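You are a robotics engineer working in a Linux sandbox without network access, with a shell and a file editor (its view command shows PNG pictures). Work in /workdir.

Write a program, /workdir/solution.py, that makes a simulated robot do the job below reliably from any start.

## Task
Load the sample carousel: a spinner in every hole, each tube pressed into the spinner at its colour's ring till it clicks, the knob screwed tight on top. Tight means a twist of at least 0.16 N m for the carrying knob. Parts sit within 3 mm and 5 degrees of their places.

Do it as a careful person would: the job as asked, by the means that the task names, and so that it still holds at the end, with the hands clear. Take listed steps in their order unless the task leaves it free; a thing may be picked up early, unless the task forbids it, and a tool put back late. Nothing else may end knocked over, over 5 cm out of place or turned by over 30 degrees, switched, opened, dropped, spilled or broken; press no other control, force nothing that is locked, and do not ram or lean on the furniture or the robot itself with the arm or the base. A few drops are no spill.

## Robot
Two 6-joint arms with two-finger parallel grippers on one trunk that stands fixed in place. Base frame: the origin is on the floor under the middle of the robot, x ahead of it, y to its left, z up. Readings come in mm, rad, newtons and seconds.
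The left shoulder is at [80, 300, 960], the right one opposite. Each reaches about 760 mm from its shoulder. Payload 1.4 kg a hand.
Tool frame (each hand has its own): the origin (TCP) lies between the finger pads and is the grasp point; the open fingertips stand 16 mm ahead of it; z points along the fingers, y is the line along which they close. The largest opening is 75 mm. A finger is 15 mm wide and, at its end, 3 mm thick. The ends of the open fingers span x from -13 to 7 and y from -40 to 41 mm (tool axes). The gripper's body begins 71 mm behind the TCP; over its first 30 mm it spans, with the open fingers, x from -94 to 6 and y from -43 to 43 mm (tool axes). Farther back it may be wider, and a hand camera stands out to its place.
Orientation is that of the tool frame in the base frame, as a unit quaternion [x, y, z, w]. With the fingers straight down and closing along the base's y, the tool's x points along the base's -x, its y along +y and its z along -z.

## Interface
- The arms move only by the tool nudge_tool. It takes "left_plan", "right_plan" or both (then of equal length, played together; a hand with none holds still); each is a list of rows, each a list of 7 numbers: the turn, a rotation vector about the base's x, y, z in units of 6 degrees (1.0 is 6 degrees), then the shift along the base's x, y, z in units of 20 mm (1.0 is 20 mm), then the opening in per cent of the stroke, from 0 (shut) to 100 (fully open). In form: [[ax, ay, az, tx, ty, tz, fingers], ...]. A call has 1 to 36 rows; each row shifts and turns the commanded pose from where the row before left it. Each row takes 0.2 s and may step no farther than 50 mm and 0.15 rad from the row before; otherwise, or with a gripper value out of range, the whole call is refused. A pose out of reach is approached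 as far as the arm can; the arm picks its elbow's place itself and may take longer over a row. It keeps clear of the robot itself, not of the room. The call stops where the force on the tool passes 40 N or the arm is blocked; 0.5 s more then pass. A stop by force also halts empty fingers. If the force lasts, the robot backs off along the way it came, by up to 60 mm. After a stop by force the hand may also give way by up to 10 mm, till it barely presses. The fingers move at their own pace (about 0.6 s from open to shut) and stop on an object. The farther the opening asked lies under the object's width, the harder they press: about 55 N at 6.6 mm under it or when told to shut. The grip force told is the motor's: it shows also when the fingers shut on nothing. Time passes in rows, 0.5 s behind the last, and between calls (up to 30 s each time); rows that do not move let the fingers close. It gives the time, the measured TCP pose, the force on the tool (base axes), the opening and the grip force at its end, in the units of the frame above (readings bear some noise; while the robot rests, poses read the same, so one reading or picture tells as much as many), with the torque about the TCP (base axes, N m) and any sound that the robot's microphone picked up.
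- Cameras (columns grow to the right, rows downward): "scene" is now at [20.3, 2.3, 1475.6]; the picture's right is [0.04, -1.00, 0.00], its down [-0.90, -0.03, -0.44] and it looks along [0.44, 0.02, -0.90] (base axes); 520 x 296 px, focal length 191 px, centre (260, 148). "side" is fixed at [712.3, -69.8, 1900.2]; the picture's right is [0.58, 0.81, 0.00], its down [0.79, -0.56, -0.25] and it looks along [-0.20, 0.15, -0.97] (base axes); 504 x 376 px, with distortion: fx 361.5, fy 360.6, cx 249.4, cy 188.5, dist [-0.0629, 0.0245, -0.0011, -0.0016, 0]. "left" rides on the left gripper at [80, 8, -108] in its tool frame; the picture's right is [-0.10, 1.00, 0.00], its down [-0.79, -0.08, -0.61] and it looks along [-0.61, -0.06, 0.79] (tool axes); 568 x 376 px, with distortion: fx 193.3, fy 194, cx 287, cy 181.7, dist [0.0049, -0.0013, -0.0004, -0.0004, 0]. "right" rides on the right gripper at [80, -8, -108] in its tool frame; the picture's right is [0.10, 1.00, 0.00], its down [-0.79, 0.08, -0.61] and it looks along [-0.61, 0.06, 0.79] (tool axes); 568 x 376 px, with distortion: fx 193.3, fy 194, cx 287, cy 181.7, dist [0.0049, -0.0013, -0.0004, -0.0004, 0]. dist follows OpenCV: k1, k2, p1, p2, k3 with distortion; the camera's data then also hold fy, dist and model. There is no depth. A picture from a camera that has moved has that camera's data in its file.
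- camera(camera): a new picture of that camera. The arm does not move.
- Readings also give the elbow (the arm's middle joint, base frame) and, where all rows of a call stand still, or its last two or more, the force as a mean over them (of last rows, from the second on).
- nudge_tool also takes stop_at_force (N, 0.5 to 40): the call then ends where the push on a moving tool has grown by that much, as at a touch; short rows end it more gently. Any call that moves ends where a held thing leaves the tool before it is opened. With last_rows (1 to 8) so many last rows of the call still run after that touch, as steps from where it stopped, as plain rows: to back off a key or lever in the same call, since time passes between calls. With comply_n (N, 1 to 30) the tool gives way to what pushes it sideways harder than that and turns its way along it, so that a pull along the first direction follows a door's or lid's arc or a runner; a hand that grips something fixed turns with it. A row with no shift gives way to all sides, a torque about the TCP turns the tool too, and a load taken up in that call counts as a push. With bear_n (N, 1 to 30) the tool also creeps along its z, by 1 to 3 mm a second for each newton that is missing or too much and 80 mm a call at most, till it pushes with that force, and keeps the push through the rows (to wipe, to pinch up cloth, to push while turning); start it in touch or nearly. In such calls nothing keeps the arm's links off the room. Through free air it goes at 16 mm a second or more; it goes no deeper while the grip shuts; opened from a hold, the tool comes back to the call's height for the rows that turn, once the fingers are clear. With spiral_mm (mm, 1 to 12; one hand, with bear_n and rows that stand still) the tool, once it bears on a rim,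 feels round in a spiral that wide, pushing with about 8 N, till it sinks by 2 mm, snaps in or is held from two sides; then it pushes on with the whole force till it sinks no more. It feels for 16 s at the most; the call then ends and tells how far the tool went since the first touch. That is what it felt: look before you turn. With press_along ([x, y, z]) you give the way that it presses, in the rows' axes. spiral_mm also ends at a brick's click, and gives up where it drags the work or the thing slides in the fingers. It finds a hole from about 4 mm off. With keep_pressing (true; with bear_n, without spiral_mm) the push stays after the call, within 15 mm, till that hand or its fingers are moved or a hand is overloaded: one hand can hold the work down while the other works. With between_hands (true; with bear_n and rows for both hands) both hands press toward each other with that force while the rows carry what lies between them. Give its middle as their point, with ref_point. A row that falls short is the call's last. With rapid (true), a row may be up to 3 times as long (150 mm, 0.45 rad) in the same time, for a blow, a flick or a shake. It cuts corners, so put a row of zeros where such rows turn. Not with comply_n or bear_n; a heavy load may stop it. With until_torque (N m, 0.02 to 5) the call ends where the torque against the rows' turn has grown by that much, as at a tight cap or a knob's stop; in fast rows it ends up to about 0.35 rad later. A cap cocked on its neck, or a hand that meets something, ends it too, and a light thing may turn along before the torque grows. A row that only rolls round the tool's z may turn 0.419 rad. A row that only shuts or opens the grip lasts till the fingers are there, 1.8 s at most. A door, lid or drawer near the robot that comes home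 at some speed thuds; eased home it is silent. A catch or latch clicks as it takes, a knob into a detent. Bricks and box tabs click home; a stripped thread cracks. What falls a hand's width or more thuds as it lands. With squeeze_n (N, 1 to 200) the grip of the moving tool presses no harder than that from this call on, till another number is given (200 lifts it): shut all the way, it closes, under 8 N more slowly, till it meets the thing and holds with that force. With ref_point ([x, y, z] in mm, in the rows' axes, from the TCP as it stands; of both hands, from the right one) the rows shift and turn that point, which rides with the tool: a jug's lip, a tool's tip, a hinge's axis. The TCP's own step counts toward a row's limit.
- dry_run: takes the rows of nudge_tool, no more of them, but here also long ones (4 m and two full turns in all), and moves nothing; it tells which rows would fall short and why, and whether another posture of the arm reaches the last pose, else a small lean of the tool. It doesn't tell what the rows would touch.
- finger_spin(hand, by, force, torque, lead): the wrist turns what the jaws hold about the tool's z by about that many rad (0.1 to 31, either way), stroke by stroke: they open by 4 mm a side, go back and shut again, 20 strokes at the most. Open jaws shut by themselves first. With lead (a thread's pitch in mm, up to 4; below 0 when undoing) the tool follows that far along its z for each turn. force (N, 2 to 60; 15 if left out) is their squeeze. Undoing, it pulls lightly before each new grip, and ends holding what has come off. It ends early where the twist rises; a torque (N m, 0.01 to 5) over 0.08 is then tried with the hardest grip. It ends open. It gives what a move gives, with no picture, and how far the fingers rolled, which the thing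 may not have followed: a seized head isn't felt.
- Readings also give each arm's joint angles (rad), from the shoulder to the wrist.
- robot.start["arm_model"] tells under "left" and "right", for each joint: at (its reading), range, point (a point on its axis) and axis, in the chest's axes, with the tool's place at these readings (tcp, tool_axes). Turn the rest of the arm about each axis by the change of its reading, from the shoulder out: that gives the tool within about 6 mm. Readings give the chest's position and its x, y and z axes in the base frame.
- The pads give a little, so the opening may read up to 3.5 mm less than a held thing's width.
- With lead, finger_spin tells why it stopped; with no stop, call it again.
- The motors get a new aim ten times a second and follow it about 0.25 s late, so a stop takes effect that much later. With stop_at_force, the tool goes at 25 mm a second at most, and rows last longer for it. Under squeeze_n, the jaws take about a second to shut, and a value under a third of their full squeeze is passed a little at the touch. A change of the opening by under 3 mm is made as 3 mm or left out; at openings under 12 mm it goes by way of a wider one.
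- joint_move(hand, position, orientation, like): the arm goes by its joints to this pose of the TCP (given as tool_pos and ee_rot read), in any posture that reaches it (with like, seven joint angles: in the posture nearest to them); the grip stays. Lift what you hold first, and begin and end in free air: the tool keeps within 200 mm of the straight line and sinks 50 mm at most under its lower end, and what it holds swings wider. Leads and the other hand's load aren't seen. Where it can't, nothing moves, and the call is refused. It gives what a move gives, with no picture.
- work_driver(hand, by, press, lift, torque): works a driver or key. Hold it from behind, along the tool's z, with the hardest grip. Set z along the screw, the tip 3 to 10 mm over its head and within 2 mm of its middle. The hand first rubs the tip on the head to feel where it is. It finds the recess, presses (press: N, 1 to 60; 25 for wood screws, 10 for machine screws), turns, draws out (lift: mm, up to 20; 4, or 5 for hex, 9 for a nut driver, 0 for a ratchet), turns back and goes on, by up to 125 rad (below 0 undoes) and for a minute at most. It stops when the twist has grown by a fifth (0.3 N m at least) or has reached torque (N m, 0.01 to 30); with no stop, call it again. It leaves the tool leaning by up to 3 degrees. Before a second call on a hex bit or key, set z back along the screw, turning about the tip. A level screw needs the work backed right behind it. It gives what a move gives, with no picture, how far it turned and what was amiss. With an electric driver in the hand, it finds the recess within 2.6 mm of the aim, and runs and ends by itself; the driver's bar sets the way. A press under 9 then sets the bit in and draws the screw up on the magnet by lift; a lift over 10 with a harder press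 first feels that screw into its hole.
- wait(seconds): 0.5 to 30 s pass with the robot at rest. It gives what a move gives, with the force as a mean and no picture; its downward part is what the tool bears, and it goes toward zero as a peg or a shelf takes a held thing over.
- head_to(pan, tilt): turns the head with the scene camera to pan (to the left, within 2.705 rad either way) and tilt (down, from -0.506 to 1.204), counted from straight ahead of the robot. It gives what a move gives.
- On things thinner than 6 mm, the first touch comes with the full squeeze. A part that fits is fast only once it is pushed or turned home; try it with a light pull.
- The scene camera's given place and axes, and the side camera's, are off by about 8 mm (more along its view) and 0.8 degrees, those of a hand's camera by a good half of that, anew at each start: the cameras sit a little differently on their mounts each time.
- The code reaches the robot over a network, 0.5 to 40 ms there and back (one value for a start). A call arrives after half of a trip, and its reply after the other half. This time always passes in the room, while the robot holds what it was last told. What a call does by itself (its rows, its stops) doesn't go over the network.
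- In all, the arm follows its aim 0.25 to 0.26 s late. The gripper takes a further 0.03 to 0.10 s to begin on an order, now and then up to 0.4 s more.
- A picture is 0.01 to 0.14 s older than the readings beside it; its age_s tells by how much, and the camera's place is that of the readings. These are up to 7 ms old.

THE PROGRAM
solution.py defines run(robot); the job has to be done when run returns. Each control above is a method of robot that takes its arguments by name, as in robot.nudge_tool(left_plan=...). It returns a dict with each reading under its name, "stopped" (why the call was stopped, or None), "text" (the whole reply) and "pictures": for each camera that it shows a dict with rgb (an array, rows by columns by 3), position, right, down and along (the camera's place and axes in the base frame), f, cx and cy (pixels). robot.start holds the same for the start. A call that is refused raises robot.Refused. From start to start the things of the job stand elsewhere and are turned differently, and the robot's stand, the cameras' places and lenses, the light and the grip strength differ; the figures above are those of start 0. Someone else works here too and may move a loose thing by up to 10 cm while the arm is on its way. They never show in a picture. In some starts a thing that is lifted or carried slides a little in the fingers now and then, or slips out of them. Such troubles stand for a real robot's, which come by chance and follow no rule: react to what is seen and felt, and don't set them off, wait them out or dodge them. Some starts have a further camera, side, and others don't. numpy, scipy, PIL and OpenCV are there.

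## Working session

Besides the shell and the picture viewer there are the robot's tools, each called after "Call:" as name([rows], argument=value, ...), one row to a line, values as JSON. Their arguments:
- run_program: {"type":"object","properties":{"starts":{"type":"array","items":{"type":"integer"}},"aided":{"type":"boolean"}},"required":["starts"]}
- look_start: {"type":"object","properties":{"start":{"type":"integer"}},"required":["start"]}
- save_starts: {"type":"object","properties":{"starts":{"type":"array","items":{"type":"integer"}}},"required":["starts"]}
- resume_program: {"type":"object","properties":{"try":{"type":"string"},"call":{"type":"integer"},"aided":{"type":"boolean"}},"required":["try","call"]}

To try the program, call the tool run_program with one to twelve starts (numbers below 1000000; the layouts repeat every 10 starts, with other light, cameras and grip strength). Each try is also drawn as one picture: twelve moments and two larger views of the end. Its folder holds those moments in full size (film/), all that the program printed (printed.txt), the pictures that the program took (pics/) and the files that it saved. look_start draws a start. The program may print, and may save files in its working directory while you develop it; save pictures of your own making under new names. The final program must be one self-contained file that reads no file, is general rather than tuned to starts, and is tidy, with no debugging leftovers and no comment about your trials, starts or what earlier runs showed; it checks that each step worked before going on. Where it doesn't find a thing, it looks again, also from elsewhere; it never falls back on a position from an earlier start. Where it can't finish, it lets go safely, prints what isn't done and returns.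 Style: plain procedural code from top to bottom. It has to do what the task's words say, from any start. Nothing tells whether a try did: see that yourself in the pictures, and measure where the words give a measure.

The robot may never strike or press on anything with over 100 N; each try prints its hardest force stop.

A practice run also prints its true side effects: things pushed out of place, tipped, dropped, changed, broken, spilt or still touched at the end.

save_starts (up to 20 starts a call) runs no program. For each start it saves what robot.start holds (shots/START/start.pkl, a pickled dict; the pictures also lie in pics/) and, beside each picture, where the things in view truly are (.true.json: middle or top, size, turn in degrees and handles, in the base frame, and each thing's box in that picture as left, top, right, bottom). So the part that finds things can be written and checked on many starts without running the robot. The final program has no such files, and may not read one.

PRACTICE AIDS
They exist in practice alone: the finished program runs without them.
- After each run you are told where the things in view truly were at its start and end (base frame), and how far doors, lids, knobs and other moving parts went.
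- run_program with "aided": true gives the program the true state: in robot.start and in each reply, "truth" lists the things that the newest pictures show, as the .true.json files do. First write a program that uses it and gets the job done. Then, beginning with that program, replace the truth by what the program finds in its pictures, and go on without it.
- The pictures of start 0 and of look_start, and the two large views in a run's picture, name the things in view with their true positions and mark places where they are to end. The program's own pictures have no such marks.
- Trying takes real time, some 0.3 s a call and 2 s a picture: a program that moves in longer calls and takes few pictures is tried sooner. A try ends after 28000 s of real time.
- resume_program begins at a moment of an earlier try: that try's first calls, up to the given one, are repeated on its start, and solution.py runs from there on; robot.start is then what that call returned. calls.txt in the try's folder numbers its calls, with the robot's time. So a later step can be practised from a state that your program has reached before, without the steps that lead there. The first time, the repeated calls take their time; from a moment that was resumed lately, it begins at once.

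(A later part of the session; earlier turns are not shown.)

```bash
cd /workdir; ls; ls runs | tail -15; wc -l src/*.py; cat build.py; cat /tmp/g.sh
```

```text
__pycache__
an1.py
an2.py
an3.py
an4.py
ba0.py
ba1.pkl
ba1.py
build.py
dev.py
e1.py
e2.py
e3.py
e4.py
e5.py
e6.py
e7.py
e8.py
e9.py
ed.py
explore_lib.py
fitfinger.py
guard.pkl
kin.py
mock.py
pics
runs
shots
solution.py
src
src_bak1
src_bak2
src_bak3
src_bak4
start0
sub.py
t1.py
t10.py
t11.py
t12.py
t13.py
t14.py
t15.py
t16.py
t17.py
t18.py
t19.py
t2.py
t20.py
t21.py
t22.py
t23.py
t24.py
t25.py
t26.py
t27.py
t28.py
t29.py
t3.py
t30.py
t31.py
t32.py
t33.py
t34.py
t35.py
t36.py
t37.py
t38.py
t39.py
t4.py
t40.py
t41.py
t42.py
t43.py
t5.py
t6.py
t7.py
t8.py
t9.py
tools.py
v
vis0.py
x1.py
x10.py
x2.py
x3.py
x4.py
x5.py
x6.py
x7.py
x8.py
x9.py
024_start33
024_start36
024_start37
024_start39
025_start50
025_start51
025_start52
025_start53
025_start54
025_start56
025_start57
025_start58
025_start59
025_start61
025_start66
    55 src/devhooks.py
   233 src/p1_base.py
   188 src/p2_model.py
   388 src/p3_vision.py
   282 src/p4_motion.py
    83 src/p5_search.py
   336 src/p6_look.py
   442 src/p7_handle.py
   138 src/p8_knob.py
   155 src/p9_run.py
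  2300 total
"""build.py final | build.py <devscript.py>"""
import sys,glob
src=''.join(open(f).read() for f in sorted(glob.glob('/workdir/src/p*.py')))
if sys.argv[1]=='final':
    src=''.join(l for l in src.splitlines(True) if not l.rstrip().endswith('#DEV'))
else:
    src+=open('/workdir/src/devhooks.py').read()
    if sys.argv[1]!='dev': src+='\n\n'+open(sys.argv[1]).read()
src=src.replace('import cv2\n','import cv2\n',1)
compile(src,'solution.py','exec')
open('/workdir/solution.py','w').write(src);print(len(src.splitlines()),'lines')
cat $@ | awk '/^PLAN/{printf "%s%s>%s %s c%s t%s d%.0f", substr($2,1,3),($3~/[0-9]/?$3:""),$(NF-7),substr($(NF-6),1,1),$(NF-4),int($(NF-2)),$NF} /^lowered/{printf " e%.0f | ", $NF} /calls|SETBACK|TIGHTEN|OUT OF|PULL/{print}'
```

```bash
cd /workdir; cat mock.py; cat t5.py
```

```text
"offline logic test: ideal vision, backlash-type friction"
from t5 import *
import os
class Mock:
    class Refused(Exception): pass
    def __init__(m,s):
        m.s=s; m.start=s.now; m.q={h:s.arms[h].q.copy() for h in M.HANDS}; m.cmd={h:M.forward(s.arms[h],s.arms[h].q)[:2] for h in M.HANDS}
        m.open={h:75. for h in M.HANDS}; m.n=0; m.rows=0; m.turned=0; m.grip={h:None for h in M.HANDS}; m.mingap=99
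    def reply(m,**k):
        m.n+=1;o=dict(text='',stopped=None,**k)
        for h in M.HANDS:
            o[h+'_joint angles']=np.insert(m.q[h],2,0); o[h+'_opening']=m.open[h]; o[h+'_grip_force']=0; o[h+'_ft_force']=[0,0,0]
            o[h+'_wrist_torque']=[0,0,0.4*(m.turned>5*6.28)]
        return o
    def joint_move(m,hand,position,like,orientation):
        m.cmd[hand]=M.forward(m.s.arms[hand],np.delete(like,2))[:2]; return m.reply()
    def nudge_tool(m,left_plan=None,right_plan=None,**k):
        h='left' if left_plan else 'right';s=m.s;arm=s.arms[h];rows=np.array(left_plan or right_plan);m.rows+=len(rows)
        assert len(rows)<=36 and M.length_of(rows[:,3:6]).max()<=2.5 and M.length_of(rows[:,:3]).max()*6*M.DEG<=.15
        tcp,rot=m.cmd[h];extra={}
        for r in rows:
            tcp=tcp+20*r[3:6];rot=M.turn(r[:3]*6*M.DEG)@rot
            c=M.inverse(arm,tcp,rot)
            if M.length_of(M.forward(arm,c)[0]-tcp)>3: print('OUT OF REACH',h,tcp)
            m.cmd[h]=tcp,rot;lag=M.lag_at(types.SimpleNamespace(**{**vars(arm),'lag':M.LAG,'local_lag':0}),m.q[h])
            q=np.clip(m.q[h],c-lag[1],c-lag[0]);g=m.grip[h]
            if g and g in M.TUBES and s.parts[g].on in M.SPINNERS: extra['heard']='snap'
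            elif g=='knob' and s.parts[g].on=='carousel':
                d=-M.wrap(M.bearing(M.forward(arm,q)[1][:,2])-M.bearing(M.forward(arm,m.q[h])[1][:,2]));m.turned+=d;m.q[h]=q
                s.x[s.index['knob'][2]]=max(-7.7,-m.turned/6.28*1.6)
            else: m.q[h]=q
            want=r[6]*.75
            if want<1 and m.grip[h]: pass
            elif want<1:
                p=M.true_tool(s,h,m.q[h])[0];near=[(99,None)]
                for n in s.parts:
                    o,ax,_=M.pose(s,n);z=(p-o)@ax[:,2]
                    if 0<z<(185 if n in M.TUBES else 78): near.append((M.length_of(p-o-z*ax[:,2]),n))
                d,n=min(near);m.grip[h]=n if d<8 else None;m.open[h]=M.grip_of(n).width if d<8 else 0
            else: m.open[h]=want;m.grip[h]=None
        return m.reply(**extra)
    def head_to(m,**k): return m.reply()
M.photograph=lambda s,c:(setattr(s.robot,'n',s.robot.n+1),None)[1]
M.fit_picture=lambda s,h,p,names,*a:{n:(.8,60) for n in names}
M.fit_glass=lambda *a:100
def scene(k,dx=0,dy=0):
    s=mk(k);s.robot=Mock(s);s.x[s.index['carousel'][:2]]+=[dx,dy]
    c=M.point_on(s,'carousel');s.middle=c
    back=M.unit(np.cross(M.point_on(s,'spinner rack')-M.point_on(s,'tube rack'),M.UP));back*=np.sign(back@c)
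    s.walls.append([*-back,back@c+150])
    M.put(s,'knob',{0:(416,97),1:(438,95),3:(402,132),6:(456,-12),8:(423,30),9:(267,285)}.get(k,(c-175*back)[:2]),0)
    for h,arm in s.arms.items(): M.follow(s,h,M.between(arm.q,arm.q-[0,.4,0,0,0,0],25)); M.fold(s,h)
    return s
if __name__=='__main__':
    M.Logged=lambda r:r; M.survey=M.lift_hands=lambda s:None
    for a in sys.argv[1:]:
        t=time.time();s=scene(*map(int,a.split(',')));M.new_state=(lambda f:lambda r:s if r is s.robot else f(r))(M.new_state)
        M.run(s.robot);print(a,'calls',s.robot.n,'rows',s.robot.rows,'%.0fs'%(time.time()-t),flush=True)
from dev import *
M=loadsrc()
TR={0:((583,21,157),(503,269,106),(446,-217,107)),1:((629,33,159),(544,279,99),(470,-234,81)),2:((611,26,159),(446,291,111),(493,-218,84)),3:((571,79,153),(461,318,51),(491,-178,84)),4:((616,48,155),(509,321,111),(488,-251,100)),6:((628,22,162),(482,320,111),(519,-218,84)),7:((589,31,159),(461,300,84),(473,-250,125)),8:((584,59,156),(485,288,100),(433,-212,122)),9:((364,433,200),(200,642,121),(462,172,112))}
def mk(k):
    st=load(k);s=M.new_state(types.SimpleNamespace(start=st))
    for n,(x,y,a) in zip(M.STANDS,TR[k]): M.put(s,n,[x,y],np.radians(a))
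    for i,n in enumerate(M.SPINNERS): M.seat_part(s,n,'spinner rack',[*M.SLOTS[i],6],[.3,.3,.1,.005,.005])
    for i,n in enumerate('white blue orange green yellow purple red black'.split()): M.seat_part(s,n+' tube','tube rack',[*-M.SLOTS[i],6],[.3,.3,.1,.015,.015])
    return s
if __name__=='__main__':
 for k in (map(int,sys.argv[1:])):
    s=mk(k);base=s.arms['left'].points[0];out=[];t=time.time()
    for _ in range(8):
        left=[n for n in M.SPINNERS if s.parts[n].on!='carousel']
        name=min(left,key=lambda n:M.length_of(M.point_on(s,n)-base))
        hole=max((h for h in range(8) if not M.spinner_at(s,h)),key=lambda h:M.length_of(M.point_on(s,'carousel',0,M.HOLES[h])-base))
        pl=M.place_for(s,name,hole);p=M.best_transfer(s,name,pl)
        out.append('%s>%d %s c%.1f t%.0f d%.0f'%(name[-1],hole,p.hand[0],p.cost,p.tilt/M.DEG,p.depth))
        M.seat_part(s,name,pl.on,[*pl.at,pl.mouth],[.4,.4,3,.02,.02],pivot=pl.depth,slot=hole)
    print(k,' | '.join(out),'%.1fs'%(time.time()-t));out=[]
    for c in 'green white yellow blue purple orange red black'.split():
        name=c+' tube';hole=list(M.COLOURS).index(c);pl=M.place_for(s,name,hole);p=M.best_transfer(s,name,pl)
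        out.append('%s %s c%.1f t%.0f d%.0f'%(c,p.hand[0],p.cost,p.tilt/M.DEG,p.depth))
        M.seat_part(s,name,pl.on,[*pl.at,pl.mouth],[.4,.4,3,.02,.02],pivot=pl.depth,slot=hole)
    print(k,' | '.join(out),'%.1fs'%(time.time()-t))
```

```bash
cd /workdir; (NOTE=1 timeout 3000 python mock.py 0 1 2 3 > /tmp/mA.txt 2>&1 &) ; (NOTE=1 timeout 3000 python mock.py 4 6 7 8 9 > /tmp/mB.txt 2>&1 &) ; cat src/p1_base.py src/p2_model.py
```

```text
"""Load the sample carousel: spinners, then tubes, then the carrying knob.

The parts' shapes are known; their places, the arms' reading errors and the hand cameras'
mounts are estimated together by fitting the shapes' edges to the pictures. Lengths are in
mm and angles in rad.
"""
from contextlib import suppress
from copy import copy
from types import SimpleNamespace

import cv2
import numpy as np
from scipy.optimize import linear_sum_assignment
from scipy.spatial import ConvexHull
from scipy.spatial.distance import cdist
from scipy.spatial.transform import Rotation

DEG = np.pi / 180
UP = np.array([0.0, 0.0, 1.0])
HANDS = ("left", "right")
JOINTS = [0, 1, 3, 4, 5, 6]
OPEN = 75.0

# ---------------------------------------------------------------- shapes

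BENCH_Z = 740.0
PLATE_Z, POST_Z, STUD_Z = 136.0, 188.0, 198.0
HOLE_CIRCLE = 72.0
SPINNER_LEN, STEM_LEN = 74.0, 52.0
TUBE_LEN, COLLAR_FOOT, COLLAR_TOP = 181.0, 142.0, 158.0
KNOB_LEN = 30.0
RACK_FLOOR = 6.0

BENCH, WALL, GRIPPER = (135, 160, 178), (175, 178, 172), (48, 48, 48)
PLATE, BLACK = (195, 200, 208), (12, 12, 14)
COLOURS = {"red": (170, 40, 38), "blue": (42, 75, 150), "yellow": (215, 180, 50),
           "green": (55, 120, 58), "white": (215, 215, 210), "purple": (100, 55, 135),
           "orange": (215, 110, 45), "black": (42, 42, 42)}
HOLES = [HOLE_CIRCLE * np.array([np.cos(k * np.pi / 4), -np.sin(k * np.pi / 4)]) for k in range(8)]
SLOTS = [np.array([x, y]) for y in (-26.5, 26.5) for x in (-75.0, -25.0, 25.0, 75.0)]


def cylinder(z0, z1, radius, side, top=None, at=(0, 0), trust=1.0):
    """An upright cylinder; trust is the weight of its edges in a fit."""
    return np.array([*at, z0, z1, radius, *side, *(top or side), trust], float)


CYLINDERS = {
    "carousel": [cylinder(0, 6, 100, (125, 135, 140), (140, 142, 140), trust=0),
                 cylinder(6, POST_Z, 26, BLACK, trust=0),
                 cylinder(POST_Z, STUD_Z, 4, (150, 150, 145), trust=0.5),
                 cylinder(PLATE_Z - 12, PLATE_Z, 104, (175, 180, 190), PLATE)]
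    + [cylinder(PLATE_Z, PLATE_Z + 0.02, 20, c, at=h) for c, h in zip(COLOURS.values(), HOLES)]
    + [cylinder(PLATE_Z, PLATE_Z + 0.04, 12, (160, 165, 170), at=h, trust=0) for h in HOLES],
    "spinner rack": [cylinder(45, 45.02, 9.5, (60, 42, 22), at=p, trust=0) for p in SLOTS],
    "tube rack": [cylinder(60, 60.02, 3.2, (120, 125, 122), at=p, trust=0) for p in SLOTS],
    "spinner": [cylinder(0, STEM_LEN, 8.5, (85, 115, 55)),
                cylinder(STEM_LEN - 0.5, 59, 12.1, (55, 65, 40)),
                cylinder(59, 69, 11.8, (30, 30, 32)),
                cylinder(69, SPINNER_LEN, 12.5, (135, 142, 128), (152, 158, 145)),
                cylinder(SPINNER_LEN, SPINNER_LEN + 0.02, 4, (95, 100, 92), trust=0.3)],
    "knob": [cylinder(0, 15, 11, (25, 25, 27)), cylinder(15, 28.3, 17.1, (28, 28, 30)),
             cylinder(28.3, KNOB_LEN, 16.3, (32, 32, 33))],
}
for name, colour in COLOURS.items():
    CYLINDERS[name + " tube"] = [cylinder(COLLAR_FOOT, COLLAR_TOP, 5.7, colour),
                                 cylinder(172, 178, 3.2, colour), cylinder(178, TUBE_LEN, 4, colour)]
GLASS_RADIUS = 2.5

# Lower end, upper end and radius of the cylinders that enclose each body.
CYLINDERS_FOR_CLEARANCE = {
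    "carousel": [(0, 7, 101), (0, POST_Z, 26), (POST_Z, STUD_Z, 4), (PLATE_Z - 12, PLATE_Z, 104)],
    "spinner": [(0, STEM_LEN, 8.7), (STEM_LEN, SPINNER_LEN, 12.5)],
    "knob": [(0, 15, 11), (15, KNOB_LEN, 18)],
    **{name + " tube": [(0, TUBE_LEN, 4), (COLLAR_FOOT, COLLAR_TOP, 6)] for name in COLOURS}}

# Half length, half width, height, side colour and top colour of each rack's block.
BLOCKS = {"spinner rack": (100, 50, 45, (98, 68, 36), (128, 90, 48)),
          "tube rack": (95, 46, 60, (160, 162, 157), (192, 195, 188))}

# A finger's corners: tool x, distance outside its pad, tool z.
FINGER = np.array([(x, t * side, z) for x, t, z in (
    (7, 2.7, 14.5), (-6, 2.7, 14.5), (7, 21, -46), (7, 23, -62), (-90, 21, -52), (-90, 23, -62))
    for side in (0, 1)], float)
# The edges of a finger that its hand's camera sees: two ends and the side that is open.
FINGER_OUTLINE = [((-5.6, -0.07, 14.24), (-41, 1.58, -26), (0, -1, 0)),
                  ((7, 2.71, 14.24), (7, 6.31, -6), (0, 1, 0)),
                  ((7, 6.88, -11), (7, 21.39, -46), (0, 1, 0)),
                  ((-5.6, -0.07, 14.24), (7, 0, 14.24), (0, 0, 1))]

# Balls (x, y, z, radius, in the tool frame) that fill a finger and the rest of the hand.
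FINGER_BALLS = np.array([
    (5, 1.5, 13.5, 2), (4.5, 2, 6, 2.5), (4, 3, -2, 3), (3.5, 3.5, -10, 3.5), (2, 5, -19, 5),
    (0, 7.5, -30, 7), (-2, 10, -42, 10), (-3, 11, -58, 12), (-4, 1.5, 13.5, 2), (-12, 2.5, 3, 3.5),
    (-23, 4, -10, 5), (-18, 6, -24, 6), (-37, 7, -26, 8), (-24, 10, -44, 11), (-54, 10, -42, 11),
    (-79, 11, -56, 13)])
BODY_BALLS = np.array(
    [(x, y, -78, 22) for x in (-15, -44, -72) for y in (-24, 24)]
    + [(x, y, -74, 14) for x in (-6, -81) for y in (-34, 0, 34)]
    + [(-44, 0, -110, 34), (-44, 0, -140, 36), (-44, 0, -170, 42)]
    + [(x, 0, -119, 7) for x in (0, 20, 40, 58)], float)
CAMERA_BALL = np.array([88.0, 8.0, -119.0, 21.0])
# Balls that fill an arm: the two of its nodes between which each lies, how far along, and its radius.
ARM_BALLS = np.array([(1, 0, 0.2, 42), (1, 0, 0.4, 42), (1, 3, 0, 48), (1, 3, 0.2, 42), (1, 3, 0.4, 36), (1, 3, 0.6, 36),
                      (1, 3, 0.8, 36), (1, 3, 1, 40), (2, 3, 0, 48), (2, 3, 0.25, 40), (2, 3, 0.5, 36), (4, 5, 0.65, 52)])
# The radius and colour of the arm from each node to the next.
ARM_LINKS = ((36, WALL), (45, GRIPPER), (32, WALL), (36, GRIPPER), (36, GRIPPER))


# ---------------------------------------------------------------- geometry

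def turn(vector):
    """The rotation matrices of rotation vectors."""
    vector = np.asarray(vector, float)
    return Rotation.from_rotvec(vector.reshape(-1, 3)).as_matrix().reshape(*vector.shape, 3)


def turn_between(a, b):
    """The rotation vectors, in the base frame, that take the axes a to the axes b."""
    return Rotation.from_matrix(b @ np.swapaxes(a, -1, -2)).as_rotvec()


def apply(matrix, vector):
    return (matrix @ np.asarray(vector, float)[..., None])[..., 0]


def nearest_rotation(matrix):
    u, _, v = np.linalg.svd(np.asarray(matrix, float))
    return u @ v


def length_of(vector):
    return np.linalg.norm(vector, axis=-1)


def unit(vector):
    return vector / (length_of(vector)[..., None] + 1e-12)


def wrap(angle):
    return (angle + np.pi) % (2 * np.pi) - np.pi


def bearing(vector):
    return np.arctan2(vector[..., 1], vector[..., 0])


def level(azimuth):
    return np.stack([np.cos(azimuth), np.sin(azimuth), np.zeros_like(azimuth)], -1)


def combinations(*values):
    return [grid.ravel() for grid in np.meshgrid(*values, indexing="ij")]


def tool_axes(azimuth, tilt, roll=0.0):
    """Fingers tilted from straight down toward azimuth; without roll they close along a level line."""
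    return (turn(np.multiply.outer(azimuth, UP)) @ turn(np.multiply.outer(tilt, [0, -1, 0]))
            @ np.diag([-1.0, 1.0, -1.0]) @ turn(np.multiply.outer(roll, UP)))


def spins(axes, point):
    """Twists (columns) of unit turns about axes (rows) through a point or points."""
    return np.hstack([axes, np.cross(point, axes)]).T


def shifts(axes):
    return np.hstack([np.zeros_like(axes), axes]).T


# ---------------------------------------------------------------- arms

UPPER_ARM, FOREARM, WRIST_LINK, STRAIGHT_ELBOW = 264.0, 252.25, 74.0, 0.2402
WRIST_CENTRE = np.array([-44.0, 0.0, -166.4])


def read_arm(start, hand):
    model = start["arm_model"][hand]
    chest = np.array(start["chest axes"], float).T
    origin = np.array(start["chest position"], float)
    low, high = np.array(model["range"], float)[JOINTS].T
    low[2] = STRAIGHT_ELBOW + 0.2
    return SimpleNamespace(
        home=np.array(model["at"], float)[JOINTS], low=low, high=high,
        points=np.array(model["point"], float)[JOINTS] @ chest.T + origin,
        axes=unit(np.array(model["axis"], float)[JOINTS] @ chest.T),
        tcp=chest @ model["tcp"] + origin,
        frame=nearest_rotation(chest @ np.array(model["tool_axes"], float).T))


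def forward(arm, q):
    """The TCP, the tool's axes, and each joint's axis and point at joint angles q."""
    steps = turn(arm.axes * (q - arm.home)[..., None])
    rot, shift = np.eye(3), np.zeros(3)
    axes, points = np.empty((*q.shape, 3)), np.empty((*q.shape, 3))
    for j in range(6):
        axes[..., j, :], points[..., j, :] = rot @ arm.axes[j], rot @ arm.points[j] + shift
        rot = rot @ steps[..., j, :, :]
        shift = points[..., j, :] - rot @ arm.points[j]
    return rot @ arm.tcp + shift, rot @ arm.frame, axes, points


def inverse(arm, tcp, rot):
    """The joint angles for tool poses; the elbow is straight where a pose is out of reach."""
    wrist = tcp + rot @ WRIST_CENTRE - arm.points[0]
    shoulder, side = arm.points[1] - arm.points[0], np.sign(arm.axes[0, 2])
    swing = bearing(wrist)
    local = turn(np.multiply.outer(-swing, UP)) @ rot
    x, z = local[..., 0], local[..., 2]
    pitch = np.arctan2(z[..., 0], z[..., 2]) % (2 * np.pi)
    plain = np.stack([np.cos(pitch), 0 * pitch, -np.sin(pitch)], -1)
    roll = np.arctan2((x * np.cross(z, plain)).sum(-1), (x * plain).sum(-1))
    out = length_of(wrist[..., :2]) - length_of(shoulder[:2]) - WRIST_LINK * np.sin(pitch)
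    rise = wrist[..., 2] - shoulder[2] - WRIST_LINK * np.cos(pitch)
    bend = np.arccos(np.clip((out ** 2 + rise ** 2 - UPPER_ARM ** 2 - FOREARM ** 2)
                             / (2 * UPPER_ARM * FOREARM), -1, 1))
    lean = np.arctan2(out, rise) - np.arctan2(FOREARM * np.sin(bend), UPPER_ARM + FOREARM * np.cos(bend))
    elbow = bend + STRAIGHT_ELBOW
    return np.stack([side * swing, lean, elbow, pitch - lean - elbow,
                     np.pi / 2 - side * np.arcsin(z[..., 1]), side * roll], -1)


def arm_nodes(tcp, rot, axes, points):
    """An arm's shoulder, elbow, the raised heel of its forearm, both wrist joints, and the top of the wrist's motor."""
    shoulder, elbow, wrist = np.moveaxis(points[..., 1:4, :], -2, 0)
    ahead, across, centre = unit(wrist - elbow), axes[..., 1, :], tcp + rot @ WRIST_CENTRE
    return np.stack([shoulder, elbow, elbow + 14 * ahead + 58 * np.cross(ahead, across), wrist, centre,
                     centre + 95 * np.cross(unit(centre - wrist), across)], -2)


def room_of(arm, q):
    """How far the joint that is nearest to an end of its range is from it."""
    return np.minimum(q - arm.low, arm.high - q).min(-1)


# ---------------------------------------------------------------- the estimate

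# One arm's unknowns, with their prior spread.
ARM_PRIOR = {"base": [4, 4, 4], "zero": np.array([1, 1, 1, 1.5, 1.5, 2.5]) * DEG,
             "sag": np.array([0.5, 0.5, 0.5]) * DEG, "play": np.full(6, 0.1 * DEG),
             "wander": np.array([0.07, 0.1, 0.1, 0.15, 0.15, 0.25]) * DEG,
             "tip": [2, 2, 2], "mount turn": np.full(3, 0.4 * DEG), "mount shift": [3, 3, 6],
             "zoom": [0.008]}
STANDS = ("carousel", "spinner rack", "tube rack")
SPINNERS = [f"spinner {k + 1}" for k in range(8)]
TUBES = [name + " tube" for name in COLOURS]
PARTS = SPINNERS + TUBES + ["knob"]
# How far a joint's command runs ahead of it while it moves down, and up, its range.
LAG = np.array([[-0.45, -1.75, -1.1, -1.4, -0.95, -0.95], [0.45, 1.25, 1.0, 1.2, 0.95, 0.95]]) * DEG
# How the shoulder's share of that grows with each 400 mm of reach beyond the first.
LAG_GROWTH = np.array([[0, -1.6, 0, 0, 0, 0], [0, 0.85, 0, 0, 0, 0]]) * DEG


def new_state(robot):
    start = robot.start
    s = SimpleNamespace(robot=robot, now=start, arms={}, index={}, found=set(), parts={}, walls=[],
                        heard=[], doubted=set(), tried=[], haunts={}, resisted=0,
                        head=np.array(start["pictures"]["scene"]["position"], float))
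    prior = {(hand, key): spread for hand in HANDS for key, spread in ARM_PRIOR.items()}
    prior["bench"] = [10]
    prior.update({name: [1, 1, 0.01] for name in STANDS})
    prior.update({name: [1, 1, 1, 0.01, 0.01] for name in PARTS})
    spreads = []
    for key, spread in prior.items():
        s.index[key] = np.arange(len(spread)) + len(spreads)
        spreads += list(spread)
    s.x, s.cov = np.zeros(len(spreads)), np.diag(np.square(spreads))
    s.x[s.index["bench"]] = BENCH_Z
    for hand in HANDS:
        arm = s.arms[hand] = read_arm(start, hand)
        arm.q = np.array(start[hand + "_joint angles"], float)[JOINTS]
        arm.aim, arm.calls, arm.way = arm.q.copy(), np.inf, np.zeros(6)
        arm.lag, arm.local_lag = LAG.copy(), np.zeros((2, 6))
        arm.opening = arm.order = min(start[hand + "_opening"], OPEN)
        tcp, rot = forward(arm, arm.q)[:2]
        picture = start["pictures"][hand]
        arm.half_view = np.array(picture["rgb"].shape[1::-1]) / 2 / picture["f"]
        arm.eye = rot.T @ (picture["position"] - tcp)
        arm.eye_axes = rot.T @ nearest_rotation([picture[k] for k in ("right", "down", "along")]).T
    return s


def reset(s, key, values, spreads):
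    """Forget what was known of some unknowns and give them a new mean and spread."""
    i = s.index[key]
    s.x[i] = values
    s.cov[i, :] = s.cov[:, i] = 0
    s.cov[i, i] = np.square(spreads)


def loosen(s, key, spreads):
    i = s.index[key]
    s.cov[i, i] += np.square(spreads)


def way_at(arm, q):
    """On which side of its backlash each joint lies (-1 to 1) once it has moved on to q."""
    return np.clip(arm.way + (q - arm.q) / (0.15 * DEG), -1, 1)


def take_readings(s, reply):
    """Keep a reply's readings; the error of a joint that has moved is less well known."""
    s.now = reply
    s.heard.append(str(reply.get("heard", "")))
    for hand, arm in s.arms.items():
        q = np.array(reply[hand + "_joint angles"], float)[JOINTS]
        step = q - arm.q
        arm.way, arm.q, arm.opening = way_at(arm, q), q, reply[hand + "_opening"]
        keep = np.exp(-np.abs(step) / (12 * DEG) - np.abs(step).max() / (40 * DEG) - 0.04 * (step != 0))
        i = s.index[hand, "wander"]
        s.x[i] *= keep
        s.cov[i, :] *= keep[:, None]
        s.cov[:, i] *= keep
        s.cov[i, i] += (1 - keep ** 2) * ARM_PRIOR["wander"] ** 2


def true_tool(s, hand, q=None):
    """Where the tool truly is at joint readings q: TCP, axes, joint axes, joint points, levers.

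    The levers say how far the hand's weight hangs out from the shoulder, elbow and wrist.
    """
    arm = s.arms[hand]
    q = arm.q if q is None else q
    x = lambda key: s.x[s.index[hand, key]]
    tcp, _, axes, points = forward(arm, q)
    lever = -np.cross(axes, tcp[..., None, :] - points)[..., 1:4, 2] / [400, 400, 200]
    true = q + x("zero") + x("wander") - x("play") * way_at(arm, q)
    true[..., 1:4] += x("sag") * lever
    tcp, rot, axes, points = forward(arm, true)
    return tcp + rot @ x("tip") + x("base"), rot, axes, points + x("base"), lever


def joints_for(s, hand, tcp, rot):
    """The joint readings at which the tool truly has these poses."""
    arm = s.arms[hand]
    q = inverse(arm, tcp, rot)
    for _ in range(3):
        read, read_axes = forward(arm, q)[:2]
        true, true_axes = true_tool(s, hand, q)[:2]
        q = inverse(arm, read + tcp - true, rot @ np.swapaxes(true_axes, -1, -2) @ read_axes)
    return q


def pose(s, name, known=None):
    """A body's origin, its axes, and its twist per unit of each unknown."""
    if known is not None and name in known:
        return known[name]
    twist = np.zeros((6, len(s.x)))
    if name in HANDS:
        origin, rot, axes, points, lever = true_tool(s, name)
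        joints = spins(axes, points)
        for key, columns in (("base", shifts(np.eye(3))), ("zero", joints), ("wander", joints),
                             ("play", -joints * s.arms[name].way), ("sag", joints[:, 1:4] * lever),
                             ("tip", shifts(rot.T))):
            twist[:, s.index[name, key]] = columns
    elif name == "bench":
        origin, rot = UP * s.x[s.index["bench"]], np.eye(3)
        twist[5, s.index["bench"]] = 1
    elif name in STANDS:
        x, y, yaw = s.x[s.index[name]]
        origin, rot = np.array([x, y, s.x[s.index["bench"][0]]]), turn(yaw * UP)
        twist[5, s.index["bench"]] = 1
        twist[:, s.index[name]] = np.hstack([shifts(np.eye(3)[:2]), spins(UP[None], origin)])
    else:
        part, x = s.parts[name], s.x[s.index[name]]
        origin, rot, twist = pose(s, part.on, known)
        seat = rot @ part.axes
        pivot = origin + rot @ part.at + seat @ x[:3]
        rot = turn(seat[:, :2] @ x[3:]) @ seat
        origin = pivot - part.pivot * rot[:, 2]
        twist = twist.copy()
        twist[:, s.index[name]] = np.hstack([shifts(seat.T), spins(seat.T[:2], pivot)])
    if known is not None:
        known[name] = origin, rot, twist
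    return origin, rot, twist


def seat_part(s, name, on, at, spreads, pivot=0.0, axes=np.eye(3), slot=None):
    """Say that a part rests on a body, with the point `pivot` up its axis at `at` there."""
    s.parts[name] = SimpleNamespace(on=on, at=np.array(at, float), axes=axes, pivot=pivot, slot=slot)
    reset(s, name, 0, spreads)


def point_on(s, name, height=0.0, at=(0, 0)):
    origin, rot, _ = pose(s, name)
    return origin + rot @ [*at, height]


def yaw_of(s, stand):
    return s.x[s.index[stand][2]]


def kind_of(name):
    return "spinner" if name in SPINNERS else name


def root_of(s, name):
    """The stand or hand that carries a body; a loose part is its own root."""
    while name in s.parts and s.parts[name].on != "bench":
        name = s.parts[name].on
    return name


def bodies(s):
    """The stands that have been found, and the parts whose places are known."""
    return s.found | {name for name in s.parts if root_of(s, name) in (*s.found, *HANDS, *s.parts)}


def carried_by(s, root):
    """A body, if it has been found, with all the parts that it carries."""
    return [name for name in sorted(bodies(s)) if root_of(s, name) == root]


def other(hand):
    return HANDS[1 - HANDS.index(hand)]


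def copy_of(s):
    """A copy of the state whose estimate can be changed freely."""
    return SimpleNamespace(**{**vars(s), "x": s.x.copy(), "cov": s.cov.copy(), "found": set(s.found),
                              "parts": dict(s.parts), "arms": {hand: copy(arm) for hand, arm in s.arms.items()}})
```

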